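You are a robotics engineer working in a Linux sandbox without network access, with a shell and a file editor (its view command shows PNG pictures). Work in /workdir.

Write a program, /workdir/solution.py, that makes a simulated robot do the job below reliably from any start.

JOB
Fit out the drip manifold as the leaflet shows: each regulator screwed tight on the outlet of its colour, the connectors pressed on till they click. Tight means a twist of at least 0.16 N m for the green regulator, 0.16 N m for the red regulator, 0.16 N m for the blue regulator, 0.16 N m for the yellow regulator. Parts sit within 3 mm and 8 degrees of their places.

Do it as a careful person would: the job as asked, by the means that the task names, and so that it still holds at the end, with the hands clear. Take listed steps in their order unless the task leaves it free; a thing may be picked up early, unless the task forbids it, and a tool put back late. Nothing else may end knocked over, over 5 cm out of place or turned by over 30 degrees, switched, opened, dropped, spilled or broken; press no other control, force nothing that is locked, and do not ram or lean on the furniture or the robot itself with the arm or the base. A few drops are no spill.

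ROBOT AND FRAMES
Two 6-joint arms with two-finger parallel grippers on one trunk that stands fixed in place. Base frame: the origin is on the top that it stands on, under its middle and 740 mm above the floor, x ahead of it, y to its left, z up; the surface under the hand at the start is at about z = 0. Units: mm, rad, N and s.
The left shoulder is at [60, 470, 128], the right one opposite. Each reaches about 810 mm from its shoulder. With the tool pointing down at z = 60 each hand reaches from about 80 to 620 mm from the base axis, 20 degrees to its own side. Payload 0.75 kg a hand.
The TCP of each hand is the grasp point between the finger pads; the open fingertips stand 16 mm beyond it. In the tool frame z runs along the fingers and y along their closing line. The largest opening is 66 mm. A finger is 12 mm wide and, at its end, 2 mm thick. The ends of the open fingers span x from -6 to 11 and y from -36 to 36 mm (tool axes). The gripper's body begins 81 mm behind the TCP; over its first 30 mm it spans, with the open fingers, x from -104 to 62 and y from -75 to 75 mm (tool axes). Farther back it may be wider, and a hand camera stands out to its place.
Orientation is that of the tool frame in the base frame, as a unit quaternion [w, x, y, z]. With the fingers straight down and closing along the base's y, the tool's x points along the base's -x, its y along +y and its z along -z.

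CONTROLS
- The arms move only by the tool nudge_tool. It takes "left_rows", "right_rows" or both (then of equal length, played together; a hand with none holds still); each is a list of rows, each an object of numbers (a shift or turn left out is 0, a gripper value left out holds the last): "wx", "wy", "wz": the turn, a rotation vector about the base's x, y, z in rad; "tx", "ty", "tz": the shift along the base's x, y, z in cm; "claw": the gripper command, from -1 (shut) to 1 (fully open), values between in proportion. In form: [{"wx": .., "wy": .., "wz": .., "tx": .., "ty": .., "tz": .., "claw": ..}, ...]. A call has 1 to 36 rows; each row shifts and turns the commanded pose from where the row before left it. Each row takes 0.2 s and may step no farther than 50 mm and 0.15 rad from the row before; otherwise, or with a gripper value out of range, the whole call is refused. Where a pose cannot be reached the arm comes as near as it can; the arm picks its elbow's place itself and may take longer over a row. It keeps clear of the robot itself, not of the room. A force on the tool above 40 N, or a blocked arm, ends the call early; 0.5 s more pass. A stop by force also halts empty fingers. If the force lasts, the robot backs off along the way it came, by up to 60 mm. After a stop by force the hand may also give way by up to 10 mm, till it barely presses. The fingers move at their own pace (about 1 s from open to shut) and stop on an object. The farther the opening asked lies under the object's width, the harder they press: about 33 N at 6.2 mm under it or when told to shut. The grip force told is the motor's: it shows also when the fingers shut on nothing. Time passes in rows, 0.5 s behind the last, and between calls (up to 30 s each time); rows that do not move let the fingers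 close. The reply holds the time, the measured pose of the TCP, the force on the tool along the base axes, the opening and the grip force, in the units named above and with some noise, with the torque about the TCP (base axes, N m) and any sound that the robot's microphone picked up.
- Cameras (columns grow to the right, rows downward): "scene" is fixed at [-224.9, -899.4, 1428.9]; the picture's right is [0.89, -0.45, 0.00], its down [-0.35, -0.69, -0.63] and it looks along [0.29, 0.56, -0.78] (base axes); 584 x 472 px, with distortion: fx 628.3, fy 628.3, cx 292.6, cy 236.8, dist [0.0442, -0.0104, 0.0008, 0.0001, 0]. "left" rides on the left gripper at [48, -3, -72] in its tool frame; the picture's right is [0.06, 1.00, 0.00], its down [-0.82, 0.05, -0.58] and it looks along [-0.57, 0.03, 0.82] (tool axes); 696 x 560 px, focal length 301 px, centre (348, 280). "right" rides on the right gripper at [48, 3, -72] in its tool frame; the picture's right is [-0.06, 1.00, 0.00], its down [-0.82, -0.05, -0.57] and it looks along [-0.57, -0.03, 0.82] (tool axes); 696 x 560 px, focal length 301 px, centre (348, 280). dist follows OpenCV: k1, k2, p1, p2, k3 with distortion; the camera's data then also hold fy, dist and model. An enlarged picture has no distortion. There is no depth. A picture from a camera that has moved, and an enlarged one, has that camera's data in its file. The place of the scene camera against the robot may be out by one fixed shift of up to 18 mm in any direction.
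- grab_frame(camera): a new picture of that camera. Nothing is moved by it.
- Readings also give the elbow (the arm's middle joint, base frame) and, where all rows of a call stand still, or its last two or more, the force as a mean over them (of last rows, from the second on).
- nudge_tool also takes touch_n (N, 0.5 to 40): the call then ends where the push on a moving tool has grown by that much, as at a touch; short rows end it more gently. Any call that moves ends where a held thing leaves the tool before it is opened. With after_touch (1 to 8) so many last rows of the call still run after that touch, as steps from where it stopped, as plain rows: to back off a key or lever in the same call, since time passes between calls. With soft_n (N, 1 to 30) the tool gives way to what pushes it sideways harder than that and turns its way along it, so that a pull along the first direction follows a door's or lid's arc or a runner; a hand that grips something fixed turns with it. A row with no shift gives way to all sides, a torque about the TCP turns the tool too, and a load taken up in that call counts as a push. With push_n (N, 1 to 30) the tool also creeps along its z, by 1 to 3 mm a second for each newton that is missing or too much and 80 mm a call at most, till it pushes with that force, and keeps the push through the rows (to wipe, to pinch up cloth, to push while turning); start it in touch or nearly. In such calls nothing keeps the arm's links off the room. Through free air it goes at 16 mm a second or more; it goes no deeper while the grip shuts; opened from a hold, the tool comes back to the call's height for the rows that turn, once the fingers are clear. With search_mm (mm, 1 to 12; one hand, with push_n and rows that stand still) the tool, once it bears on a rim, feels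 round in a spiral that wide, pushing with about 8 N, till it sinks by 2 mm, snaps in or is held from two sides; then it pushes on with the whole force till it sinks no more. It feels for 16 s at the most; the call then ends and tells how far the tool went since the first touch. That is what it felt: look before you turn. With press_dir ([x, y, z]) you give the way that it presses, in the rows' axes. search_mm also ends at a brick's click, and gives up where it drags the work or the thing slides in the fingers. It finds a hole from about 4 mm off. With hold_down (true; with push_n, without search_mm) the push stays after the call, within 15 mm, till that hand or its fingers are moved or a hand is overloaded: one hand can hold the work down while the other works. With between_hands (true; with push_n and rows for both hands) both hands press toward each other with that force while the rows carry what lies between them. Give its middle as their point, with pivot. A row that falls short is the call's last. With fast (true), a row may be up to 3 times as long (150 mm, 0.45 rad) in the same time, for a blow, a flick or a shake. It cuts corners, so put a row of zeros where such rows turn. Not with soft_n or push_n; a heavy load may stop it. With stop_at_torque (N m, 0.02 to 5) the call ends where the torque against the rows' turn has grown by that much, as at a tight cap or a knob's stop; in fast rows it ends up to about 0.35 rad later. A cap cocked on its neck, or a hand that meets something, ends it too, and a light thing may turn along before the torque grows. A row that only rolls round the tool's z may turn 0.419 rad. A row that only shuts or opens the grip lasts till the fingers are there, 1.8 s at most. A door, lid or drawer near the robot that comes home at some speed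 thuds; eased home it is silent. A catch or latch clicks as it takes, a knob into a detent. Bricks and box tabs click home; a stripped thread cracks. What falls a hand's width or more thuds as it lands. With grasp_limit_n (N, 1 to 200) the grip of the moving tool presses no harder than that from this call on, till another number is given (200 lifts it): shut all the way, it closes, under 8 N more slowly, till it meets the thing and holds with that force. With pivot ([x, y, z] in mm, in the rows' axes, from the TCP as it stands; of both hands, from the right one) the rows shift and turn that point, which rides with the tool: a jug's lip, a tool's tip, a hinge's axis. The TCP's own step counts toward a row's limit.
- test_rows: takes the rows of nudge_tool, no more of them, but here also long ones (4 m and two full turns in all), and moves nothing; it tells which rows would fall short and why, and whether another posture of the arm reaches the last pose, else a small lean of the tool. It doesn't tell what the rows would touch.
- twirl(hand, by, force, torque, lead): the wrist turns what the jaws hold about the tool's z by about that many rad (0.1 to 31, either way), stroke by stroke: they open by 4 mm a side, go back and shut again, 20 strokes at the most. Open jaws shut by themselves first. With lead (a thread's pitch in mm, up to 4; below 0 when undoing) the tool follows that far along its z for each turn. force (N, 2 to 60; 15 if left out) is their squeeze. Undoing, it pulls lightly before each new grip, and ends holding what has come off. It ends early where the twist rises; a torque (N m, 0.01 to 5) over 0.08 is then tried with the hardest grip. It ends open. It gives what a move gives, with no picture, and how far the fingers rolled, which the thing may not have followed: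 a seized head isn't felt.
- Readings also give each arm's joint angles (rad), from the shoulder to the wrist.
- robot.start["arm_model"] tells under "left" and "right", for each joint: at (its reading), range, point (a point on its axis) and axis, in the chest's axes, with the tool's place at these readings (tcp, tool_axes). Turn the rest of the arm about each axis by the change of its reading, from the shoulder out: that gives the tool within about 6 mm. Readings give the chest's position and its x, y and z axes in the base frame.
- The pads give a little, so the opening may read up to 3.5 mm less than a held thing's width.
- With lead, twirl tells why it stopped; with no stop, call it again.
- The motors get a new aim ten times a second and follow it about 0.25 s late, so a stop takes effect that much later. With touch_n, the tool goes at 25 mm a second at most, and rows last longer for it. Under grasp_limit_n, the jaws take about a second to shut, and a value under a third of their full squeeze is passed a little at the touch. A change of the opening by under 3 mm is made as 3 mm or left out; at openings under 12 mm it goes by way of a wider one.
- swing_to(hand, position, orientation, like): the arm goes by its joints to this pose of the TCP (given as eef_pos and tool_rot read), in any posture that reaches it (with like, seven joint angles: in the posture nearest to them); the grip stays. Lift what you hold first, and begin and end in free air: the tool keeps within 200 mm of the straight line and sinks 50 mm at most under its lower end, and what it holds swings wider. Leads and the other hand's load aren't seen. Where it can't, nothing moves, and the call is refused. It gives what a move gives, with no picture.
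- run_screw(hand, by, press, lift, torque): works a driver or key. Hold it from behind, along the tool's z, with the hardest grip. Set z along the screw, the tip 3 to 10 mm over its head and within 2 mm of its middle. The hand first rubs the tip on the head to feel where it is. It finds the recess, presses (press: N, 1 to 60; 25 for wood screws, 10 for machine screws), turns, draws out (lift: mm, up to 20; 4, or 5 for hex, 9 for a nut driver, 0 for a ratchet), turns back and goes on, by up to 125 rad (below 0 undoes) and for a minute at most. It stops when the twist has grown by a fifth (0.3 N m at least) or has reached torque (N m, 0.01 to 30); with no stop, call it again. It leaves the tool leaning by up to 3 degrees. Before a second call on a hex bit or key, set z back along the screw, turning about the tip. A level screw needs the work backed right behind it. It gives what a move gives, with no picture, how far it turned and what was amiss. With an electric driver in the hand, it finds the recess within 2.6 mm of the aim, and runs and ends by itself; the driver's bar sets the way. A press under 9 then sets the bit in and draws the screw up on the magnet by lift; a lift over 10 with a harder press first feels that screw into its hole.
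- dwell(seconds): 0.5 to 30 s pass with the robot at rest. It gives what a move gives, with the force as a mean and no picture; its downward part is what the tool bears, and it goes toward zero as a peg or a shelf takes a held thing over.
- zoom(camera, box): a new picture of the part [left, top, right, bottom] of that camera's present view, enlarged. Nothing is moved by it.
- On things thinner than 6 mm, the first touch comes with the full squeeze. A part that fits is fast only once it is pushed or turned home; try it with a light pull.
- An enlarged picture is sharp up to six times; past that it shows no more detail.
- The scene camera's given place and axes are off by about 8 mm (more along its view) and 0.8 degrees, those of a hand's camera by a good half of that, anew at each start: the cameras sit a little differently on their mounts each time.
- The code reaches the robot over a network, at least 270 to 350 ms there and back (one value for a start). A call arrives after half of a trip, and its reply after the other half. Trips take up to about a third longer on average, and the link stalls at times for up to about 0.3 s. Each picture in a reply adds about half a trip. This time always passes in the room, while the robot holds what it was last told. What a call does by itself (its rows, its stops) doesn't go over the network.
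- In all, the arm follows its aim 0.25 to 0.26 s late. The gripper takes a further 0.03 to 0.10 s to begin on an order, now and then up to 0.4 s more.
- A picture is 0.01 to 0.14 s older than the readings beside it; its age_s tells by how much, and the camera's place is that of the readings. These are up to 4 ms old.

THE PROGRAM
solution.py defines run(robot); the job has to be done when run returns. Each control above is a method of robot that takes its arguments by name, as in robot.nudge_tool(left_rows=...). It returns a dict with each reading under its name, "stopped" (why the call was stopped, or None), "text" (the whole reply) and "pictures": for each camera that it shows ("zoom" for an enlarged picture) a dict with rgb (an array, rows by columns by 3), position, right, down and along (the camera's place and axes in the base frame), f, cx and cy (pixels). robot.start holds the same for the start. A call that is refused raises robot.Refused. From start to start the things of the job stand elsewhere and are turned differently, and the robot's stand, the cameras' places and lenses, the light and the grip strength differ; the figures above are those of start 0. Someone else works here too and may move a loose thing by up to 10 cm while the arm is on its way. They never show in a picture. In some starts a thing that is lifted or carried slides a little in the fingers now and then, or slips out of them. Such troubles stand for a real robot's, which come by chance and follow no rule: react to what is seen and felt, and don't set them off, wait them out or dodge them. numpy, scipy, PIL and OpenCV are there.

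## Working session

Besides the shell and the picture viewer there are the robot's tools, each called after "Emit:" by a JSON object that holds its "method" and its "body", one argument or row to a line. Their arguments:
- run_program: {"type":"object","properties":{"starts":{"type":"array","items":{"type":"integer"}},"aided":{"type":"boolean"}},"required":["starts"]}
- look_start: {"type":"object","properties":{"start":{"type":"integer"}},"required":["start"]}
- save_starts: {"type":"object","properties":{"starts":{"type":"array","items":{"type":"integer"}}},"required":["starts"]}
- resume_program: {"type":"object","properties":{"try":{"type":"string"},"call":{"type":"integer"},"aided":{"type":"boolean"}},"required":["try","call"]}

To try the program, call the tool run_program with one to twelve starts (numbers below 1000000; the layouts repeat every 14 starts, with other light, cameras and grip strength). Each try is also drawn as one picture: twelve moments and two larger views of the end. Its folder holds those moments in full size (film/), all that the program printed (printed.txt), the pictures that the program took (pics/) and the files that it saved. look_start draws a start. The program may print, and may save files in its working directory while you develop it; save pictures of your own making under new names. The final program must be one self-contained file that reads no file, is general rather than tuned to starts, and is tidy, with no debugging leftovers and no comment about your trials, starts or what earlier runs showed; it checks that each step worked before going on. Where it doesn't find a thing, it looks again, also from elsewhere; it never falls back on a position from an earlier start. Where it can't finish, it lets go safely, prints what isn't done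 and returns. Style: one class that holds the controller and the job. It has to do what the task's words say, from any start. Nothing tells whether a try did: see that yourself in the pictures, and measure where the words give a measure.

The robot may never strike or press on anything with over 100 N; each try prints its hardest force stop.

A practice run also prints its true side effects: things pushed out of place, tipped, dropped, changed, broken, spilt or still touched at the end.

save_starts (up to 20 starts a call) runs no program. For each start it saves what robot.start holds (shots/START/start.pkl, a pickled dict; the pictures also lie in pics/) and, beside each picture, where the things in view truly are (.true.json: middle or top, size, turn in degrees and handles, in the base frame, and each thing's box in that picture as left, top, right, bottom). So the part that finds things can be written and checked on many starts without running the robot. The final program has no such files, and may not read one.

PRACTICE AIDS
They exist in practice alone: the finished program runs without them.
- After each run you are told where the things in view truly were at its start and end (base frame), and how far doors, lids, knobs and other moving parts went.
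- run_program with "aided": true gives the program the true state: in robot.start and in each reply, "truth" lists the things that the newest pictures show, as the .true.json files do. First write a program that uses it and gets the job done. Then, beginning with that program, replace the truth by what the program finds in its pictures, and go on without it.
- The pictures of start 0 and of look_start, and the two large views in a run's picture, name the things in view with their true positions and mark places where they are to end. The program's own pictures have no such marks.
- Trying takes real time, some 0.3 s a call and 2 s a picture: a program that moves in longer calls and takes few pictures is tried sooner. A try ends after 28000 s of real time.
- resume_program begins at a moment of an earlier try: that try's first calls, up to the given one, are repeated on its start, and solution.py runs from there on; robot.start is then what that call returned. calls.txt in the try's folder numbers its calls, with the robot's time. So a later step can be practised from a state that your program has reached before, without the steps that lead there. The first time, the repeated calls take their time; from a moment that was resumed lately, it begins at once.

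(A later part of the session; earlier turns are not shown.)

```bash
cd /workdir; ls; ls src dev; wc -l src/*.py; cat dev/build.sh; cat src/a_head.py src/b_geom.py
```

```text
__pycache__
dev
pics
runs
shots
solution.py
src
src_v1
src_v2
start0
dev:
__pycache__
ba.log
ba.py
ba2.py
build.sh
data2.pkl
dims.pkl
fing.py
fing2.py
holds.py
kin.py
kin2.py
lg.sh
mm.py
models.py
mont.py
mounts.pkl
off.py
ov.py
sub.py
t1.py
t10.py
t11.py
t12.py
t13.py
t2.py
t3.py
t4.py
t5.py
t6.py
t7.py
t8.py
t9.py
tape.py
util.py
vis.py

src:
a_head.py
b_geom.py
c_est.py
d_move.py
e_job.py
exp.py
full.py
z_dev.py
  111 src/a_head.py
  309 src/b_geom.py
  506 src/c_est.py
  247 src/d_move.py
  384 src/e_job.py
   20 src/exp.py
    8 src/full.py
  136 src/z_dev.py
 1721 total
#!/bin/bash
cd /workdir/src; cat a_head.py b_geom.py c_est.py d_move.py e_job.py z_dev.py ${1:-exp.py} > /workdir/solution.py; python3 -m py_compile /workdir/solution.py && wc -l /workdir/solution.py
"""Fit out the drip manifold: strainers, collars, regulators, then hose connectors.

The arms' readings are some millimetres and degrees off, so one Kalman filter holds the errors of
both arms, the cameras' mounts and the poses of all things.  Each picture corrects it by fitting
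the things' outlines to the edges that it shows.  Lengths are in mm, angles in rad.
"""
from contextlib import suppress
from types import SimpleNamespace as Record

import cv2
import numpy as np
from scipy.spatial.transform import Rotation

HANDS = {"left": 1, "right": -1}
OTHER = {"left": "right", "right": "left"}
JOINTS = [0, 1, 3, 4, 5, 6]
COLOURS = ("green", "red", "blue", "yellow")
UP = np.array([0.0, 0.0, 1.0])
EYE = np.eye(3)
POINTING_DOWN = np.diag([-1.0, 1.0, -1.0])
TIP = 16.0          # from the TCP to the fingertips
WRIST = 200.0       # from the TCP back to the wrist's centre
STRETCH = 590.0     # from the shoulder to the wrist's centre, at the most
POLE = 58.0         # radius of the foot of the robot's trunk
BOARD = 9.0         # top of the board over the table
BEYOND = 295.0      # how far past the manifold the leaflet may stand
TOUCH = 8.0         # N beyond the joints' friction that count as a touch
LEAN = 0.63         # of the tool that takes a lying part
PITCH = 1.8         # of the outlets' threads
STROKE = 2.2        # the wrist's roll to either side while it screws
SNUG = 0.1          # N m at which a light grip stops turning a regulator
TIGHT = 0.25        # N m that the regulator then has to resist
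GOOD_MATCH = 0.42   # share of an outline that must lie on edges for it to be trusted
FOUND_MATCH = 0.5   # for a thing to count as found anew
CLEAR_MATCH = 0.8   # and for no other pose to be worth trying

# An arm's unknowns, with their spreads: joint offsets, sag of shoulder and elbow, shift of the
# stand, what is left over at the tool (it fades as the arm moves on), and the camera's mount.
OFFSETS, SAG, STAND, SLACK, MOUNT = (slice(0, 6), slice(6, 8), slice(8, 11), slice(11, 17),
                                     slice(17, 23))
ARM_SPREAD = np.r_[0.03, 0.015, 0.015, [0.06] * 3, [0.015] * 2, [8.0] * 3,
                   [0.5] * 3, [0.003] * 3, [5.0] * 3, [0.008] * 3]

# Profiles of the round things, from the foot up.  A row: radius, height, fillet, how its circle
# shows (1 as a silhouette, 2 as a change of colour too), and how the wall above it shows (1 always,
# 2 from the side only).
PROFILES = {
    "strainer": [(0, 0.4, 0, 0, 0), (8.0, 0.4, 1, 1, 1), (7.9, 3, 0, 2, 0), (7.3, 3.1, 0, 0, 2),
                 (7.3, 26.5, 0, 0, 0), (7.8, 26.6, 0, 2, 1), (8.0, 30.6, 0, 1, 0),
                 (6.55, 32.2, 0, 1, 0), (0, 32.2, 0, 0, 0)],
    "collar": [(10, 0, 0, 0, 0), (12.4, 0, 1, 1, 1), (12.4, 11.6, 1.2, 1, 0),
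               (8.7, 12.4, 1.2, 1, 0), (8.7, 0, 1, 1, 0), (10, 0, 0, 0, 0)],
    "regulator": [(0, 0.25, 0, 0, 0), (17.6, 0.25, 0.5, 1, 1), (18.25, 22.25, 0.5, 1, 0),
                  (17.1, 22.35, 0, 0, 1), (16.85, 45.5, 1, 1, 0), (15.2, 46.5, 0, 2, 0),
                  (15.5, 49.6, 1, 1, 0), (7.8, 49.6, 0, 0, 1), (7.6, 61.9, 0, 0, 0),
                  (8.3, 62.0, 0, 2, 0), (8.2, 65.1, 0, 2, 0), (7.65, 65.2, 0, 0, 1),
                  (7.75, 66.7, 0, 1, 0), (6.0, 68.5, 0, 1, 0), (0, 68.5, 0, 0, 0)],
    "connector": [(0, 0.1, 0, 0, 0), (14.2, 0.1, 0.3, 1, 1), (14.7, 17.4, 0, 1, 0),
                  (12.95, 20.6, 0, 2, 1), (13.3, 32.6, 0, 1, 0), (6.25, 35, 0, 0, 1),
                  (6.6, 51, 0, 1, 1), (5.2, 56.6, 0, 1, 0), (0, 56.6, 0, 0, 0)],
    "outlet": [(0, -0.3, 0, 0, 0), (17.15, -0.3, 1.5, 1, 1), (17.15, 7.65, 1.5, 1, 0),
               (12.9, 6.85, 0, 2, 1), (12.85, 21, 1.5, 1, 0), (9.25, 23.2, 1.5, 1, 0),
               (9, 1, 0, 0, 0), (0, 1, 0, 0, 0)],
}

RIBBED = ("regulator", "connector")     # their outlines aren't quite round

# The manifold's frame lies on the board under its middle; y runs along the pipe.
OUTLETS = np.array([[0.0, y, 60.0] for y in (120, 40, -40, -120)])
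LABEL = np.array([-47.55, 0.0, -41.7])          # middle of a label, from its outlet
LABEL_FRAMES = ((9.6, 30.1), (4.7, 25.2))       # half sizes of its coloured and its white field
PIPE_HEIGHT, PIPE_RADIUS = 37.0, 24.0
PLATE = ((-62, -180, 0), (48, 180, 18))         # opposite corners of the manifold's foot plate
PIPE = ((-20, -200, 20), (20, 200, 56))         # and of a box that its pipe fills

# A finger as half-spaces n . (x, y outward from the pad, z) <= limit, and its three clearest edges.
FINGER_NORMALS = np.array([[0, 0, 1], [0, 0, -1], [0, -1, -0.1], [0, 1, 0.46], [1, 0, 0.19],
                           [-1, 0, 0.37]])
FINGER_LIMITS = np.array([16.0, 81.0, -1.6, 9.1, 11.8, 7.3])
FINGER_EDGES = (((8.75, 0, 16), (-1.4, -0.11, 15.8), 10),
                ((-1.4, -0.11, 15.8), (-18.26, 4.61, -30), 30),
                ((13.71, 14, -11.24), (8.34, 1.68, 16.23), 20))
FINGER_CORNERS = np.array([(10, -1, 17), (-3, -1, 17), (10, 3, 17), (-26, 4, -45), (19, 4, -40),
                           (19, 30, -40), (22, 60, -50)])

# Points on the gripper's body, on its camera and on the wrist, in the tool's frame.
GRIPPER_BODY = np.array([(x, y, -81) for x in (-25, 10, 45) for y in range(-75, 76, 25)]
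                        + [(x, y, z) for x in (-104, -65, 62) for y in (-30, 0, 30) for z in (-81, -111)]
                        + [(x, y, z) for x, z in ((65, -60), (30, -84)) for y in (-22, 22)]
                        + [(x, y, z) for x in (-40, 40) for y in (-40, 40) for z in (-160, -240)], float)
YAWS = np.radians(np.arange(-180, 180, 15))

# Per kind of part, in the leaflet's order: the colour that gives it away; the grip (fingertips over
# the foot, offset along the tool's x, width, squeeze); and over the outlet's origin, the top of what
# it goes onto, its foot when it has been put on, its foot when it is home, and the leeway there.
KINDS = {
    "strainer": Record(colour="white", tips=24.0, offset=3.0, width=16, squeeze=10,
                       mouth=22.5, rest=2.5, seat=1.3, leeway=10.0),
    "collar": Record(colour="red", tips=4.0, offset=3.0, width=25, squeeze=3,
                     mouth=33.5, rest=22.7, seat=22.4, leeway=4.5),
    "regulator": Record(colour=None, tips=31.0, offset=0.0, width=34, squeeze=25,
                        mouth=35.0, rest=15.0, seat=9.5, leeway=3.0),
    "connector": Record(colour="dark", tips=26.0, offset=2.0, width=26, squeeze=200,
                        mouth=78.0, rest=62.0, seat=59.5, leeway=5.0),
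}

# Viewpoints of the left hand (x, y, z, yaw), for a look at the manifold and at the hand's own side.
MANIFOLD_VIEWS = [(235, 130, 280, 0), (215, 190, 230, -0.45), (215, 50, 210, 0.25),
                  (170, 150, 300, 0), (330, 130, 280, 0), (300, 200, 280, -1.2), (420, 170, 240, 0)]
TABLE_VIEWS = [(250, 250, 230, 0), (350, 290, 220, 0.3)]
SEARCH_SPOTS = [(x, y) for x in (140, 260, 330, 410) for y in (110, -110, 330, -330)]
def unit(v):
    return v / np.maximum(np.linalg.norm(v, axis=-1, keepdims=True), 1e-12)


def length(v):
    return float(np.linalg.norm(v))


def turn(rotvec):
    return cv2.Rodrigues(np.asarray(rotvec, float))[0]


def rotvec(matrix):
    return Rotation.from_matrix(matrix).as_rotvec()


def between(a, b):
    """The least rotation that takes direction a to direction b."""
    cross = np.cross(a, b)
    return turn(unit(cross) * np.arctan2(length(cross), a @ b))


def circle(count):
    """So many level directions, all round."""
    angles = np.arange(count) * 2 * np.pi / count
    return np.c_[np.cos(angles), np.sin(angles), 0 * angles]


def downward(yaw):
    return turn(UP * yaw) @ POINTING_DOWN


def row(shift, spin):
    return dict(zip(("tx", "ty", "tz", "wx", "wy", "wz"), np.r_[shift / 10, spin].tolist()))


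def claw(opening):
    return min(1.0, opening / 33 - 1)


def twists(point, axes):
    """Columns (v, w): shifts along the axes, then turns about them through the point."""
    return np.block([[axes, np.cross(point, axes.T).T], [np.zeros((3, 3)), axes]])


def forward(model, joints, chest):
    """Points on the joints' axes, these axes and the tool's pose, as the motors read them."""
    rot, shift, points, axes = EYE, np.zeros(3), [], []
    for j, angle in zip(JOINTS, joints):
        point, axis = rot @ model["point"][j] + shift, unit(rot @ model["axis"][j])
        step = turn(axis * (angle - model["at"][j]))
        rot, shift = step @ rot, step @ (shift - point) + point
        points.append(point + chest)
        axes.append(axis)
    return Record(points=np.array(points), axes=np.array(axes),
                  tcp=rot @ model["tcp"] + shift + chest, rot=rot @ np.array(model["tool_axes"]).T)


def lathe(profile):
    """A solid of revolution: its profile, the walls' normals and a grid of what lies inside."""
    rows = np.array(profile, float)
    steps = np.diff(rows[:, :2], axis=0)
    radius, height = rows[:, :2].max(0)
    corners = np.c_[np.where(rows[:, 0] > 0, rows[:, 0], -3), rows[:, 1] + 2]
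    grid = np.zeros((int(4 * height + 16), int(4 * radius + 8)), np.uint8)
    cv2.fillPoly(grid, [np.round(corners * 64).astype(np.int32)], 1, shift=4)
    inside = cv2.distanceTransform(grid, cv2.DIST_L2, 3) > 1.8 + 1.2 * rows[:, 2].max()
    shape = Record(rows=rows, normals=unit(np.c_[steps[:, 1], -steps[:, 0]]), inside=inside,
                   radius=radius, height=height)
    shape.samples = {step: profile_samples(shape, step) for step in (1.0, 1.5, 2.2, 3.2)}
    return shape


def profile_samples(shape, step):
    """Places on the circles and on the walls of a shape where its outline may run."""
    circles, walls = [], []
    for k in range(1, len(shape.rows) - 1):
        corner, (fillet, mark, wall) = shape.rows[k, :2], shape.rows[k, 2:]
        below, above = shape.normals[k - 1], shape.normals[k]
        if mark:
            centre = corner - fillet * (below + above) / (1 + below @ above)
            convex = below[0] * above[1] - below[1] * above[0] > 0.05
            angles = np.linspace(-np.pi, np.pi, int(2 * np.pi * corner[0] / step), endpoint=False)
            circles += [(*centre, fillet, *below, *above, angle, mark, convex) for angle in angles]
        if wall:
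            run = shape.rows[k + 1, :2] - corner
            places = np.arange(fillet + step / 2, length(run) - shape.rows[k + 1, 2], step)
            walls += [(*(corner + unit(run) * s), *above, side, wall) for s in places for side in (1, -1)]
    return np.array(circles), np.array(walls)


def outline(shape, eye, step):
    """Points and tangents of a shape's edges as seen from the eye, all in the shape's frame."""
    circles, walls = shape.samples[min(shape.samples, key=lambda s: abs(s - step))]
    distance = max(np.hypot(eye[0], eye[1]), 1e-6)
    below, above, angle = circles[:, 3:5], circles[:, 5:7], circles[:, 7]
    sight = unit(np.c_[distance * np.cos(angle) - circles[:, 0], eye[2] - circles[:, 1]])
    facing = np.c_[(sight * below).sum(1), (sight * above).sum(1)]
    rim = (facing.prod(1) < 0) & (circles[:, 9] > 0)
    grazing = np.c_[sight[:, 1], -sight[:, 0]]
    grazing *= np.sign((grazing * (below + above)).sum(1, keepdims=True))
    place = circles[:, :2] + circles[:, 2:3] * np.where(rim[:, None], grazing, unit(below + above))
    shown = rim | ((circles[:, 8] > 1) & (facing.min(1) > 0.12))
    cosine = (walls[:, 0] - walls[:, 3] * (eye[2] - walls[:, 1]) / walls[:, 2]) / distance
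    sides = np.c_[walls[:, :2], walls[:, 4] * np.arccos(np.clip(cosine, -1, 1)),
                  -walls[:, 3], walls[:, 2], 0 * cosine]
    sides = sides[(abs(cosine) < 0.98) & ((walls[:, 5] < 2) | (abs(eye[2]) < 1.2 * distance))]
    rows = np.r_[np.c_[place, angle, np.tile(UP, (len(angle), 1))][shown], sides]
    angle = rows[:, 2] + np.arctan2(eye[1], eye[0])
    out = np.c_[np.cos(angle), np.sin(angle), 0 * angle]
    return (rows[:, :1] * out + rows[:, 1:2] * UP,
            rows[:, 3:4] * out + rows[:, 4:5] * UP + rows[:, 5:6] * np.cross(UP, out))


def straight_edges(edges):
    """Points and tangents along edges given as (one end, other end, number of points)."""
    points = [np.linspace(a, b, n + 2)[1:-1] for a, b, n in edges]
    tangents = [np.tile(unit(np.subtract(b, a)), (n, 1)) for a, b, n in edges]
    return np.concatenate(points), np.concatenate(tangents)


def label_edges(outlet):
    edges = []
    for x, y in LABEL_FRAMES:
        corners = outlet + LABEL + np.array([[x, y, 0], [-x, y, 0], [-x, -y, 0], [x, -y, 0]])
        edges += [(a, b, int(length(a - b) / 4)) for a, b in zip(corners, np.roll(corners, 1, 0))]
    return straight_edges(edges)


def finger_edges(gap):
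    points, tangents = straight_edges(FINGER_EDGES)
    points[:, 1] += gap / 2
    return np.r_[points, points * [1, -1, 1]], np.r_[tangents, tangents * [-1, 1, -1]]


def behind_shape(shape, points, eye):
    """Which points the shape hides from the eye, all in the shape's frame."""
    rays = unit(eye - points)
    middle, reach = UP * shape.height / 2, np.hypot(shape.radius, shape.height / 2)
    nearest = ((middle - points) * rays).sum(1)
    near = np.linalg.norm(points + nearest[:, None] * rays - middle, axis=1) < reach
    near &= nearest > -reach
    hidden = np.zeros(len(points), bool)
    if near.any():
        along = nearest[near, None] + np.arange(-reach, reach, 0.8)
        probes = points[near, None] + along[..., None] * rays[near, None]
        rows, columns = shape.inside.shape
        row = np.clip((4 * probes[..., 2] + 8).astype(int), 0, rows - 1)
        column = np.minimum((4 * np.hypot(probes[..., 0], probes[..., 1])).astype(int), columns - 1)
        hidden[near] = (shape.inside[row, column] & (along > 0.5)).any(1)
    return hidden


def behind_fingers(points, eye, gap, margin):
    """Which points the fingers hide from the eye, all in the tool's frame."""
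    hidden = np.zeros(len(points), bool)
    for side in (1, -1):
        start = points * [1, side, 1] - [0, gap / 2, 0]
        room = FINGER_LIMITS + margin - start @ FINGER_NORMALS.T
        rate = ((eye - points) * [1, side, 1]) @ FINGER_NORMALS.T + 1e-9
        enter = np.where(rate < 0, room / rate, 0).max(1)
        leave = np.where(rate > 0, room / rate, 1).min(1)
        hidden |= enter < leave
    return hidden


def behind_pipe(points, eye):
    """Which points the pipe hides from the eye, all in the manifold's frame."""
    start = points[:, ::2] - [0, PIPE_HEIGHT]
    rays = unit(eye[::2] - points[:, ::2])
    nearest = -(start * rays).sum(1)
    miss = np.linalg.norm(start + nearest[:, None] * rays, axis=1)
    return (nearest > 0) & (miss < PIPE_RADIUS) & (abs(points[:, 1]) < 200)


def project(camera, points):
    local = (points - camera.eye) @ camera.axes
    depth = np.maximum(local[..., 2], 1e-3)
    return camera.centre + camera.f * local[..., :2] / depth[..., None], depth


def hull_pixels(camera, points):
    """The corners of the convex hull of these points in the picture, if all lie before the camera."""
    pixels, depth = project(camera, points)
    return cv2.convexHull(np.round(pixels * (depth.min() > 5)).astype(np.int32))


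def cast(camera, pixels, height):
    """Where the rays through these pixels meet a level plane."""
    rays = np.c_[(pixels - camera.centre) / camera.f, np.ones(len(pixels))] @ camera.axes.T
    return camera.eye + rays * ((height - camera.eye[2]) / np.minimum(rays[:, 2], -1e-3))[:, None]


def edge_normals(camera, points, tangents):
    """Pixels of edge points, the edges' normals, and how far a twist shifts them along these."""
    pixels, depth = project(camera, points)
    along = unit(project(camera, points + 0.05 * tangents)[0] - pixels)
    normals = np.c_[along[:, 1], -along[:, 0]]
    slant = (normals * (pixels - camera.centre)).sum(1) / camera.f
    rate = np.c_[normals, -slant] * (camera.f / depth)[:, None] @ camera.axes.T
    return pixels, normals, np.c_[rate, np.cross(points, rate)]


def sample(image, pixels):
    pixels = np.asarray(pixels, np.float32)
    return cv2.remap(image, pixels[..., 0], pixels[..., 1], cv2.INTER_LINEAR,
                     borderMode=cv2.BORDER_REPLICATE)


def opponent_colours(rgb):
    mix = np.array([[0.33, 0.33, 0.33], [0.8, -0.8, 0], [0.45, 0.45, -0.9]], np.float32)
    return cv2.transform(cv2.GaussianBlur(rgb.astype(np.float32), (0, 0), 0.8), mix)


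def nearest_edges(image, pixels, normals, radius):
    """For each pixel: how far along its normal an edge lies, and how distinct that is (0 to 1)."""
    steps = np.arange(-radius - 1, radius + 1.01, 0.5)
    line = pixels[:, None] + steps[:, None] * normals[:, None]
    aside = (normals[:, ::-1] * [-1.3, 1.3])[:, None]
    profile = (sample(image, line - aside) + sample(image, line) + sample(image, line + aside)) / 3
    rise = np.linalg.norm(profile[:, 2:] - profile[:, :-2], axis=2)
    before, here, after, steps = rise[:, :-2], rise[:, 1:-1], rise[:, 2:], steps[2:-2]
    contrast = here / (profile[:, 2:-2, 0] + 35) * ((here >= before) & (here > after))
    best = np.arange(len(pixels)), (np.sqrt(contrast) * np.exp(-0.8 * (steps / radius) ** 2)).argmax(1)
    bend = np.minimum(before[best] - 2 * here[best] + after[best], -1e-6)
    offset = steps[best[1]] + np.clip(0.25 * (before[best] - after[best]) / bend, -0.25, 0.25)
    return offset, np.clip(contrast[best] / 0.07, 0, 1) ** 2


def edge_tensor(image, scale):
    """The squares and the product of the resized picture's slopes, relative to its brightness."""
    small = cv2.resize(image, None, fx=scale, fy=scale, interpolation=cv2.INTER_AREA)
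    small = cv2.GaussianBlur(small, (0, 0), 0.8)
    dx, dy = cv2.Sobel(small, -1, 1, 0), cv2.Sobel(small, -1, 0, 1)
    norm = (8 * (small[..., 0] + 35)) ** -2
    return [cv2.transform(a * b, np.ones((1, 3))) * norm for a, b in ((dx, dx), (dx, dy), (dy, dy))]


def edge_directions(image, scale):
    """Eight maps of the picture, resized: how much of an edge there is across each direction."""
    xx, xy, yy = edge_tensor(image, scale)
    maps = np.stack([np.sqrt(np.clip(c * c * xx + 2 * c * s * xy + s * s * yy, 0, 0.005))
                     for c, s, _ in circle(16)[:8].tolist()])
    return maps - maps.mean(0)


def busy_pixels(image, allowed, size):
    """The middles of patches of about this size with sharp edges in all directions, busiest first."""
    xx, xy, yy = edge_tensor(image, 1.0)
    weight = allowed * (xx + yy > 0.022 ** 2) / (xx + yy + 1e-9)
    xx, xy, yy = (cv2.GaussianBlur(part * weight, (0, 0), size / 3) for part in (xx, xy, yy))
    busy = (xx + yy - np.hypot(xx - yy, 2 * xy)) / 2
    peaks = (busy == cv2.dilate(busy, np.ones((int(size) | 1,) * 2))) & (busy > 0.045)
    return np.argwhere(peaks)[np.argsort(-busy[peaks]), ::-1].astype(float)


def best_shift(maps, pixels, normals, radius):
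    """The shift of an outline, within the radius, that lays it best on the edges; and its score."""
    every = slice(None, None, 1 + len(pixels) // 130)
    direction = np.round(np.arctan2(normals[every, 1], normals[every, 0]) * 8 / np.pi).astype(int) % 8
    u, v = np.round(pixels[every]).astype(int).T
    steps = np.arange(-int(radius), int(radius) + 1)
    rows = np.clip(v[:, None] + steps, 0, maps.shape[1] - 1)
    columns = np.clip(u[:, None] + steps, 0, maps.shape[2] - 1)
    score = maps[direction[:, None, None], rows[:, :, None], columns[:, None, :]].mean(0)
    score *= np.exp(-0.3 * (steps[:, None] ** 2 + steps ** 2) / radius ** 2)
    row, column = np.unravel_index(score.argmax(), score.shape)
    return np.array([steps[column], steps[row]], float), score.max()


def wood_colour(rgb):
    """The board's colour in this picture, or None where it shows too little of it."""
    pixels = rgb[::4, ::4].reshape(-1, 3) + 1.0
    warm, yellow = np.log(pixels[:, :2] / pixels[:, 1:]).T
    wood = (abs(warm - 0.28) < 0.2) & (abs(yellow - 0.38) < 0.28) & (pixels[:, 0] > 120)
    return np.median(pixels[wood], axis=0) if wood.mean() > 0.06 else None


def colour_masks(rgb, wood):
    """Where the picture shows each of the colours that matter, judged against the board's."""
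    logs = np.log((cv2.GaussianBlur(rgb, (0, 0), 0.8) + np.float32(8)) / (wood + 8).astype(np.float32))
    light, warm, yellow = logs.mean(2), logs[..., 0] - logs[..., 1], logs[..., 1] - logs[..., 2]
    standing_out = cv2.morphologyEx(logs[..., 2], cv2.MORPH_TOPHAT, np.ones((61, 61), np.uint8))
    return {"red": (warm > 0.3) & (yellow < 0.25),
            "green": (warm < -0.42) & (yellow > -0.05),
            "blue": (yellow < -0.55) & (warm < -0.2),
            "yellow": (yellow > 0.4) & (abs(warm) < 0.2),
            "white": (logs[..., 2] > 0.3) & (yellow < -0.16) & (standing_out > 0.3),
            "dark": (light < -0.6) & (yellow < -0.14) & (yellow > -0.55) & (warm < 0.03),
            "wood": (warm > -0.12) & (warm < 0.15) & (abs(yellow) < 0.2)}


def blobs(mask):
    """The convex hulls of a mask's patches, each with the number of pixels within its border."""
    closed = cv2.morphologyEx(mask.astype(np.uint8), cv2.MORPH_CLOSE, np.ones((3, 3), np.uint8))
    borders = cv2.findContours(closed, cv2.RETR_EXTERNAL, cv2.CHAIN_APPROX_SIMPLE)[0]
    return [(cv2.convexHull(border)[:, 0].astype(float), cv2.contourArea(border))
            for border in borders if cv2.contourArea(border) > 20]


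def footprint(camera, hull, height):
    """Middle, short side and long side of the rectangle round a blob laid on a level plane."""
    middle, sides, _ = cv2.minAreaRect(cast(camera, hull, height)[:, :2].astype(np.float32))
    return np.r_[middle, height], min(sides), max(sides)


SHAPES = {kind: lathe(profile) for kind, profile in PROFILES.items()}
```

```bash
cd /workdir; cat src/c_est.py | head -420
```

```text
class Unfinished(Exception):
    """A step could not be done."""


class Mishap(Exception):
    """A step went wrong, and may be tried again."""


class ManifoldFitter:
    def __init__(self, robot):
        self.robot = robot
        self.now = robot.start
        self.chest = np.array(robot.start["chest position"])
        self.state, self.cov = np.zeros(0), np.zeros((0, 0))
        self.arms = {hand: self.new_arm(hand) for hand in HANDS}
        self.manifold = self.new_thing("manifold")
        self.parts = [self.new_thing(kind, KINDS[kind].colour or colour)
                      for kind in KINDS for colour in COLOURS]
        self.outlet_colours = []

    # ---- the estimate: arms, cameras and things ----

    def new_unknowns(self, spread):
        first = len(self.state)
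        self.state = np.r_[self.state, np.zeros(len(spread))]
        self.cov = np.pad(self.cov, (0, len(spread)))
        self.cov[first:, first:] = np.diag(np.square(spread))
        return slice(first, len(self.state))

    def new_arm(self, hand):
        position, rot, _ = self.reading(hand)
        picture = self.now["pictures"][hand]
        lens = np.array([47.5, -2.9 * HANDS[hand], -72.0])
        return Record(slot=self.new_unknowns(ARM_SPREAD), model=self.now["arm_model"][hand],
                      lens=lens, lens_axes=rot.T @ self.picture_axes(picture),
                      lens_bias=picture["position"] - position - rot @ lens,
                      last_view=(position, rot), wood=np.array([217.0, 167.0, 111.0]), told=rot,
                      held=None, tries=0, pushes=[0.0])

    def new_thing(self, kind, colour=None):
        return Record(kind=kind, colour=colour, shape=SHAPES.get(kind), slot=self.new_unknowns([1.0] * 6),
                      axes=EYE, hand=None, known=False, outlet=None, match=0.0, shown=0.0, searches=0,
                      clicked=False)

    def reading(self, hand):
        rot = Rotation.from_quat(np.roll(self.now[hand + "_tool_rot"], -1)).as_matrix()
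        return np.array(self.now[hand + "_eef_pos"]), rot, np.array(self.now[hand + "_joint angles"])[JOINTS]

    def gap(self, hand):
        return self.now[hand + "_finger_gap"]

    @staticmethod
    def picture_axes(picture):
        return Rotation.from_matrix(np.c_[picture["right"], picture["down"], picture["along"]]).as_matrix()

    def bend(self, hand, chain):
        """The motion that takes the tool from where it is read to where it truly is."""
        errors = self.state[self.arms[hand].slot]
        levers = np.cross(chain.points[4] - chain.points[1:3], -UP) / 400
        levers = (levers * chain.axes[1:3]).sum(1)
        angles = errors[OFFSETS] + np.r_[0, errors[SAG] * levers, 0, 0, 0]
        rot, shift = EYE, errors[STAND] + errors[SLACK][:3]
        for point, axis, angle in zip(chain.points, chain.axes, angles):
            step = turn(axis * angle)
            rot, shift = rot @ step, shift + rot @ (point - step @ point)
        step = turn(errors[SLACK][3:])
        tcp = rot @ chain.tcp + shift
        return step @ rot, step @ (shift - tcp) + tcp, levers

    def tool(self, hand, reading=None):
        """The tool's true pose, with its twist for each unknown."""
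        arm = self.arms[hand]
        position, rot, joints = reading or self.reading(hand)
        chain = forward(arm.model, joints, self.chest)
        bend, shift, levers = self.bend(hand, chain)
        origin = bend @ position + shift
        turns = np.r_[np.cross(chain.points, chain.axes).T, chain.axes.T]
        free = twists(origin, EYE)
        rates = np.zeros((6, len(self.state)))
        rates[:, arm.slot] = np.c_[turns, turns[:, 1:3] * levers, free[:, :3], free, np.zeros((6, 6))]
        return Record(origin=origin, axes=bend @ rot, rates=rates)

    def camera(self, view):
        arm, tool = self.arms[view.hand], self.tool(view.hand, view.reading)
        mount = self.state[arm.slot][MOUNT]
        eye = tool.origin + tool.axes @ (arm.lens + mount[:3])
        rates = tool.rates.copy()
        rates[:, arm.slot][:, MOUNT] = twists(eye, tool.axes)
        return Record(eye=eye, axes=tool.axes @ turn(mount[3:]) @ arm.lens_axes, f=view.f,
                      centre=view.centre, rates=rates, tool=tool)

    def carrier(self, thing, tool=None):
        """The frame that a thing rides on: a tool, the manifold or the room."""
        if thing.hand:
            return tool or self.tool(thing.hand)
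        if thing.outlet is not None:
            return self.pose(self.manifold)
        return Record(origin=np.zeros(3), axes=EYE, rates=np.zeros((6, len(self.state))))

    def pose(self, thing, tool=None):
        """A thing's pose, with its twist for each unknown."""
        frame, values = self.carrier(thing, tool), self.state[thing.slot]
        origin = frame.origin + frame.axes @ values[:3]
        rates = frame.rates.copy()
        rates[:, thing.slot] = twists(origin, frame.axes)
        return Record(origin=origin, axes=frame.axes @ turn(values[3:]) @ thing.axes, rates=rates)

    def shift(self, thing, origin, axes):
        """Believe a thing to be at this pose, as surely as before."""
        frame = self.carrier(thing)
        self.state = self.state.copy()
        self.state[thing.slot] = np.r_[(origin - frame.origin) @ frame.axes, 0, 0, 0]
        thing.axes, thing.known = frame.axes.T @ axes, True

    def put(self, thing, origin, axes, spread):
        """Believe a thing to be at this pose, within a spread in the frame that it rides on."""
        self.shift(thing, origin, axes)
        self.cov = self.cov.copy()
        self.cov[thing.slot] = self.cov[:, thing.slot] = 0
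        self.doubt(thing, spread)

    def doubt(self, thing, spread):
        self.cov = self.cov.copy()
        self.cov[thing.slot, thing.slot] += np.diag(np.square(spread))

    def fade_slack(self, view):
        arm = self.arms[view.hand]
        position, rot, _ = view.reading
        keep = np.exp(-0.05 - length(position - arm.last_view[0]) / 120
                      - length(rotvec(rot @ arm.last_view[1].T)))
        arm.last_view = position, rot
        slack = np.arange(len(self.state))[arm.slot][SLACK]
        factors = np.ones(len(self.state))
        factors[slack] = keep
        self.state, self.cov = self.state * factors, self.cov * np.outer(factors, factors)
        self.cov[slack, slack] += (1 - keep ** 2) * ARM_SPREAD[SLACK] ** 2

    def correct(self, prior, terms, scales):
        """One robust Gauss-Newton step from the prior on these terms; gives the covariance."""
        step = np.zeros(len(self.state))
        for scale in scales:
            information, pull = np.zeros_like(self.cov), np.zeros_like(step)
            for term in terms:
                residual = term.offsets - term.shifts @ (term.rates @ step)
                weighted = term.shifts.T * term.weights / (1 + (residual / scale) ** 2) ** 2
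                information += term.rates.T @ (weighted @ term.shifts) @ term.rates
                pull += term.rates.T @ (weighted @ term.offsets)
            cov = np.linalg.solve(np.eye(len(step)) + self.cov @ information, self.cov)
            step = cov @ (pull + information @ (self.state - prior)) + prior - self.state
        self.state = self.state + step
        return (cov + cov.T) / 2

    def outlet(self, index):
        """The origin of an outlet."""
        manifold = self.pose(self.manifold)
        return manifold.origin + manifold.axes @ OUTLETS[index]

    def solids(self, tool=None, hand=None):
        """The round things that stand about, or are in this hand, each with its pose."""
        solids = [Record(thing=part, shape=part.shape, **vars(self.pose(part, tool)))
                  for part in self.parts if part.known and part.hand in (None, hand)]
        if self.manifold.known:
            solids += [Record(thing=self.manifold, shape=SHAPES["outlet"], origin=self.outlet(index),
                              axes=self.pose(self.manifold).axes) for index in range(len(OUTLETS))]
        return solids

    # ---- looking ----

    def picture(self, hand, at=None, zoom=2.0):
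        """A picture of the hand's camera, enlarged round a point if one is given."""
        arm = self.arms[hand]
        if at is None:
            picture = self.robot.grab_frame(camera=hand)["pictures"][hand]
        else:
            wide = self.robot.start["pictures"][hand]
            size = np.array(wide["rgb"].shape[1::-1])
            whole = Record(hand=hand, reading=None, f=wide["f"], centre=size / 2)
            half = size / 2 / zoom
            middle = np.clip(project(self.camera(whole), at)[0], half, size - half)
            box = [int(value) for value in np.r_[middle - half, middle + half]]
            picture = self.robot.zoom(camera=hand, box=box)["pictures"]["zoom"]
        rot = self.picture_axes(picture) @ arm.lens_axes.T
        position = picture["position"] - arm.lens_bias - rot @ arm.lens
        rgb = np.ascontiguousarray(picture["rgb"][..., :3])
        wood = wood_colour(rgb) if at is None else None
        if wood is not None:
            arm.wood = wood
        view = Record(hand=hand, reading=(position, rot, self.reading(hand)[2]), gap=self.gap(hand),
                      rgb=rgb, image=opponent_colours(rgb), f=picture["f"], maps=None, masks=None,
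                      centre=np.array([picture["cx"], picture["cy"]]) - 0.5,
                      size=np.array(rgb.shape[1::-1]), scale=min(1.0, 300 / picture["f"]))
        return view

    def maps(self, view):
        if view.maps is None:
            view.maps = edge_directions(view.image, view.scale)
        return view.maps

    def masks(self, view):
        if view.masks is None:
            view.masks = colour_masks(view.rgb, self.arms[view.hand].wood)
        return view.masks

    def contours(self, view, things):
        """The edges of these things that the picture ought to show, in each thing's own frame."""
        camera = self.camera(view)
        tool, solids, contours = camera.tool, self.solids(camera.tool, view.hand), []
        for solid in solids:
            middle, depth = project(camera, solid.origin + solid.axes[:, 2] * solid.shape.height / 2)
            solid.pixel, solid.span = middle, camera.f * (0.6 * solid.shape.height + 20) / depth
            solid.shown = depth > 30 and (abs(middle - view.size / 2) < view.size / 2 + 2 * solid.span).all()
            solid.step = 2.5 * depth / camera.f
        for solid in solids:
            if not solid.shown or not any(solid.thing is thing for thing in things):
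                continue
            pose = self.pose(solid.thing, tool)
            points, tangents = outline(solid.shape, (camera.eye - solid.origin) @ solid.axes, solid.step)
            offset = (solid.origin - pose.origin) @ pose.axes
            points = points + offset
            if solid.thing.hand and solid.thing.kind == "collar":
                across = tool.axes[:, 1] @ pose.axes
                points -= np.outer(points @ across, across) * np.clip(1 - view.gap / (2 * solid.shape.radius), 0, 0.3)
            if solid.thing is self.manifold:
                points, tangents = map(np.concatenate, zip((points, tangents), label_edges(offset)))
            world = pose.origin + points @ pose.axes.T
            shown = (abs(project(camera, world)[0] - view.size / 2) < view.size / 2 - 6).all(1)
            shown &= ~behind_fingers((world - tool.origin) @ tool.axes, (camera.eye - tool.origin) @ tool.axes,
                                     view.gap, -0.5 if solid.thing.hand else 1.2)
            if self.manifold.known:
                frame = self.pose(self.manifold)
                shown &= ~behind_pipe((world - frame.origin) @ frame.axes, (camera.eye - frame.origin) @ frame.axes)
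            for other in solids:
                if other.shown and length(other.pixel - solid.pixel) < other.span + 2 * solid.span:
                    shown[shown] = ~behind_shape(other.shape, (world[shown] - other.origin) @ other.axes,
                                                 (camera.eye - other.origin) @ other.axes)
            if shown.sum() >= 20:
                contours.append(Record(thing=solid.thing, points=points[shown], tangents=tangents[shown],
                                       shown=shown.mean()))
        return contours

    def finger_contour(self, view):
        camera = self.camera(view)
        points, tangents = finger_edges(view.gap)
        pixels = project(camera, camera.tool.origin + points @ camera.tool.axes.T)[0]
        shown = (abs(pixels - view.size / 2) < view.size / 2 - 6).all(1)
        return Record(thing=None, points=points[shown], tangents=tangents[shown])

    def edge_term(self, camera, contour):
        """Where a contour falls in the picture, and how the unknowns move it."""
        pose = self.pose(contour.thing, camera.tool) if contour.thing else camera.tool
        points = pose.origin + contour.points @ pose.axes.T
        pixels, normals, shifts = edge_normals(camera, points, contour.tangents @ pose.axes.T)
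        per_mm = camera.f / project(camera, points.mean(0))[1]
        weight = min(1, 40 / len(points)) / (0.4 ** 2 + (0.2 * per_mm) ** 2)
        return Record(pixels=pixels, normals=normals, shifts=shifts, rates=pose.rates - camera.rates,
                      per_mm=per_mm, weights=np.full(len(points), weight))

    def rough_term(self, view, contour):
        """Lay a contour on the edges as a whole, as far as it is uncertain."""
        term = self.edge_term(self.camera(view), contour)
        variance = ((term.shifts @ (term.rates @ self.cov @ term.rates.T)) * term.shifts).sum(1)
        radius = np.clip((3 * np.sqrt(variance.max()) + term.per_mm) * view.scale, 3, 42)
        pixels = (term.pixels + 0.5) * view.scale - 0.5
        shift, term.score = best_shift(self.maps(view), pixels, term.normals, radius)
        term.offsets = term.normals @ shift / view.scale
        term.weights = term.weights / 10
        return term

    def fit_finely(self, view, contours, prior, radii):
        """Draw each point of the contours to its nearest edge; note how well each then matches."""
        for radius in np.array(radii) / np.sqrt(view.scale):
            camera, before = self.camera(view), self.state
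            terms = [self.edge_term(camera, contour) for contour in contours]
            for term in terms:
                term.offsets, term.distinct = nearest_edges(view.image, term.pixels, term.normals, radius)
                term.weights = term.weights * term.distinct
            cov = self.correct(prior, terms, [radius, radius / 2, radius / 2.5])
        for contour, term in zip(contours, terms):
            residual = term.offsets - term.shifts @ (term.rates @ (self.state - before))
            rough = 0.27 if contour.thing and contour.thing.kind in RIBBED else 0.15
            contour.match = (term.distinct * (abs(residual) < 0.5 + rough * term.per_mm)).mean()
        return cov

    def fit(self, view, things):
        """Correct the estimate by these things' edges; a thing that doesn't match is left out."""
        self.fade_slack(view)
        prior, fingers = self.state, []
        if not self.arms[view.hand].held and view.gap > 15:
            fingers = [contour for contour in [self.finger_contour(view)] if len(contour.points) > 30]
        for thing in things:
            thing.match, thing.shown = 0.0, 0.0
        terms = [self.rough_term(view, contour) for contour in self.contours(view, things)]
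        if terms:
            self.correct(prior, terms, np.array([60, 20, 10, 5]) / view.scale)
        contours = self.contours(view, things) + fingers
        if contours:
            self.fit_finely(view, contours, prior, (6, 4.5, 3.5, 3))
        good = [contour for contour in contours if contour.match > GOOD_MATCH]
        if good:
            self.cov = self.fit_finely(view, good, prior, (3, 2.5))
        else:
            self.state = prior
        for contour in contours:
            if contour.thing:
                contour.thing.match = max(contour.thing.match, contour.match)
                contour.thing.shown = max(contour.thing.shown, contour.shown)
        return contours

    def fit_from(self, view, part, poses, spread, favour):
        """Fit a part from where it is believed to be, and from the likeliest of these other poses,
        which have to match better by the favour.  The best is kept; tells whether it is to be trusted."""
        before = self.state, self.cov
        results = [(GOOD_MATCH, 0.0, *before, part.axes)]

        def attempt(bonus):
            self.fit(view, [part])
            results.append((part.match + bonus, part.match, self.state, self.cov, part.axes))
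            return part.match + bonus > CLEAR_MATCH

        def promise(pose):
            self.state, self.cov = before
            self.put(part, *pose, spread)
            return sum(self.rough_term(view, contour).score for contour in self.contours(view, [part]))

        if not (part.known and attempt(favour)):
            for pose in sorted(poses, key=promise, reverse=True)[:4]:
                promise(pose)
                if attempt(0):
                    break
        best = max(results, key=lambda result: result[0])
        part.match, part.known = best[1], True
        self.state, self.cov, part.axes = (best if part.match > GOOD_MATCH else results[0])[2:]
        return part.match > GOOD_MATCH

    def landmarks(self, but=None):
        """The things to fit: a strainer in its outlet lies loose there and shows too little."""
        return [self.manifold] + [part for part in self.parts if part is not but
                                  and not (part.kind == "strainer" and part.outlet is not None)]

    def inspect(self, hand, part, poses=(), spread=None, favour=0.2):
        """Take an enlarged picture of a part and fit it; tells whether it was made out."""
        view = self.picture(hand, self.middle(part, 0.25 if part.hand else 0.5))
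        self.fit(view, self.landmarks(but=part))
        return self.fit_from(view, part, poses, spread, favour)

    def calibrate_mount(self, view):
        """Find the camera's place on the hand from the fingers, the darkest things that it sees."""
        arm, contour, prior = self.arms[view.hand], self.finger_contour(view), self.state
        camera, light = self.camera(view), np.log(view.image[..., 0] + 20)
        points = camera.tool.origin + contour.points @ camera.tool.axes.T
        inward = 4 * self.edge_term(camera, contour).normals
        shifts = 1.5 * np.mgrid[-12:13, -12:13, -14:15].reshape(3, -1).T
        pixels = project(camera, points - (shifts @ camera.tool.axes.T)[:, None])[0]
        contrast = np.clip(sample(light, pixels - inward) - sample(light, pixels + inward), -0.7, 0.7)
        self.state = prior.copy()
        self.state[arm.slot][MOUNT][:3] += shifts[contrast.mean(1).argmax()]
        cov = self.fit_finely(view, [contour], prior, (8, 6, 4, 3))
        self.state, self.cov = (self.state, cov) if contour.match > 0.7 else (prior, self.cov)
        return contour.match > 0.7

    def find_labels(self, view):
        """The four coloured labels in a row, in order along it: (colour, middle, hull) each."""
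        camera, height, found = self.camera(view), BOARD + OUTLETS[0, 2] + LABEL[2], []
        for colour in COLOURS:
            for hull, _ in blobs(self.masks(view)[colour]):
                middle, short, long = footprint(camera, hull, height)
                if 12 < short < 29 and 48 < long < 74:
                    found.append(Record(colour=colour, middle=middle))
        for first in found:
            for last in found:
                if 195 < length(first.middle - last.middle) < 285:
                    places = np.linspace(first.middle, last.middle, 4)
                    row = [min(found, key=lambda label: length(label.middle - place)) for place in places]
                    if len({label.colour for label in row}) == 4 and all(
                            length(label.middle - place) < 15 for label, place in zip(row, places)):
                        yield row

    def find_marks(self, view):
        """The manifold's labels and coloured rings in the picture, and the pose that they suggest."""
        camera = self.camera(view)
        for row in self.find_labels(view):
            along = unit(row[0].middle - row[-1].middle)
            axes = np.c_[np.cross(along, UP), along, UP]
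            marks = []
            for label, outlet in zip(row, OUTLETS):
                marks.append((outlet + LABEL, label.middle))
                for hull, _ in blobs(self.masks(view)[label.colour]):
                    middle, short, long = footprint(camera, hull, BOARD + outlet[2] + 6)
                    if 15 < short and 27 < long < 52 and length((middle - label.middle + axes @ LABEL)[:2]) < 25:
                        marks.append((outlet + 6 * UP, middle))
            if len(marks) >= 6:
                points, places = np.repeat(marks, 2, axis=0).transpose(1, 0, 2)
                origin = np.mean([label.middle for label in row], axis=0) - axes @ LABEL
                return Record(view=view, thing=self.manifold, points=points, pixels=project(camera, places)[0],
                              tangents=np.tile(EYE[:2], (len(marks), 1)), origin=np.r_[origin[:2], BOARD],
                              axes=axes, colours=[label.colour for label in row])
        return None

    def fit_marks(self, sightings):
        """Place the manifold and correct both arms by all sightings of its marks at once."""
        self.put(self.manifold, sightings[0].origin, sightings[0].axes, [60, 60, 0.01, 1e-4, 1e-4, 0.5])
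        self.outlet_colours = sightings[0].colours
        prior = self.state
        for scale in (200, 100, 50, 20, 10, 10):
            terms = [self.edge_term(self.camera(marks.view), marks) for marks in sightings]
            for term, marks in zip(terms, sightings):
                term.offsets = ((marks.pixels - term.pixels) * term.normals).sum(1)
                term.weights[:] = (3 * term.per_mm) ** -2
            cov = self.correct(prior, terms, [2 * scale, scale])
        self.cov = cov

    def unexplained(self, view):
        """Where the picture shows neither the fingers nor any known thing."""
        camera = self.camera(view)
        tool, free = camera.tool, np.zeros(view.size[::-1], np.float32)
        free[3:int(0.62 * view.size[1]), 3:-3] = 1
        hulls = [self.silhouette(camera, solid, solid.shape.rows, 2.5) for solid in self.solids(tool, view.hand)]
        frame = self.pose(self.manifold)
        labels = [(outlet + LABEL - [11, 32, 0], outlet + LABEL + [11, 32, 1]) for outlet in OUTLETS]
        for low, high in [PIPE] + labels:
```

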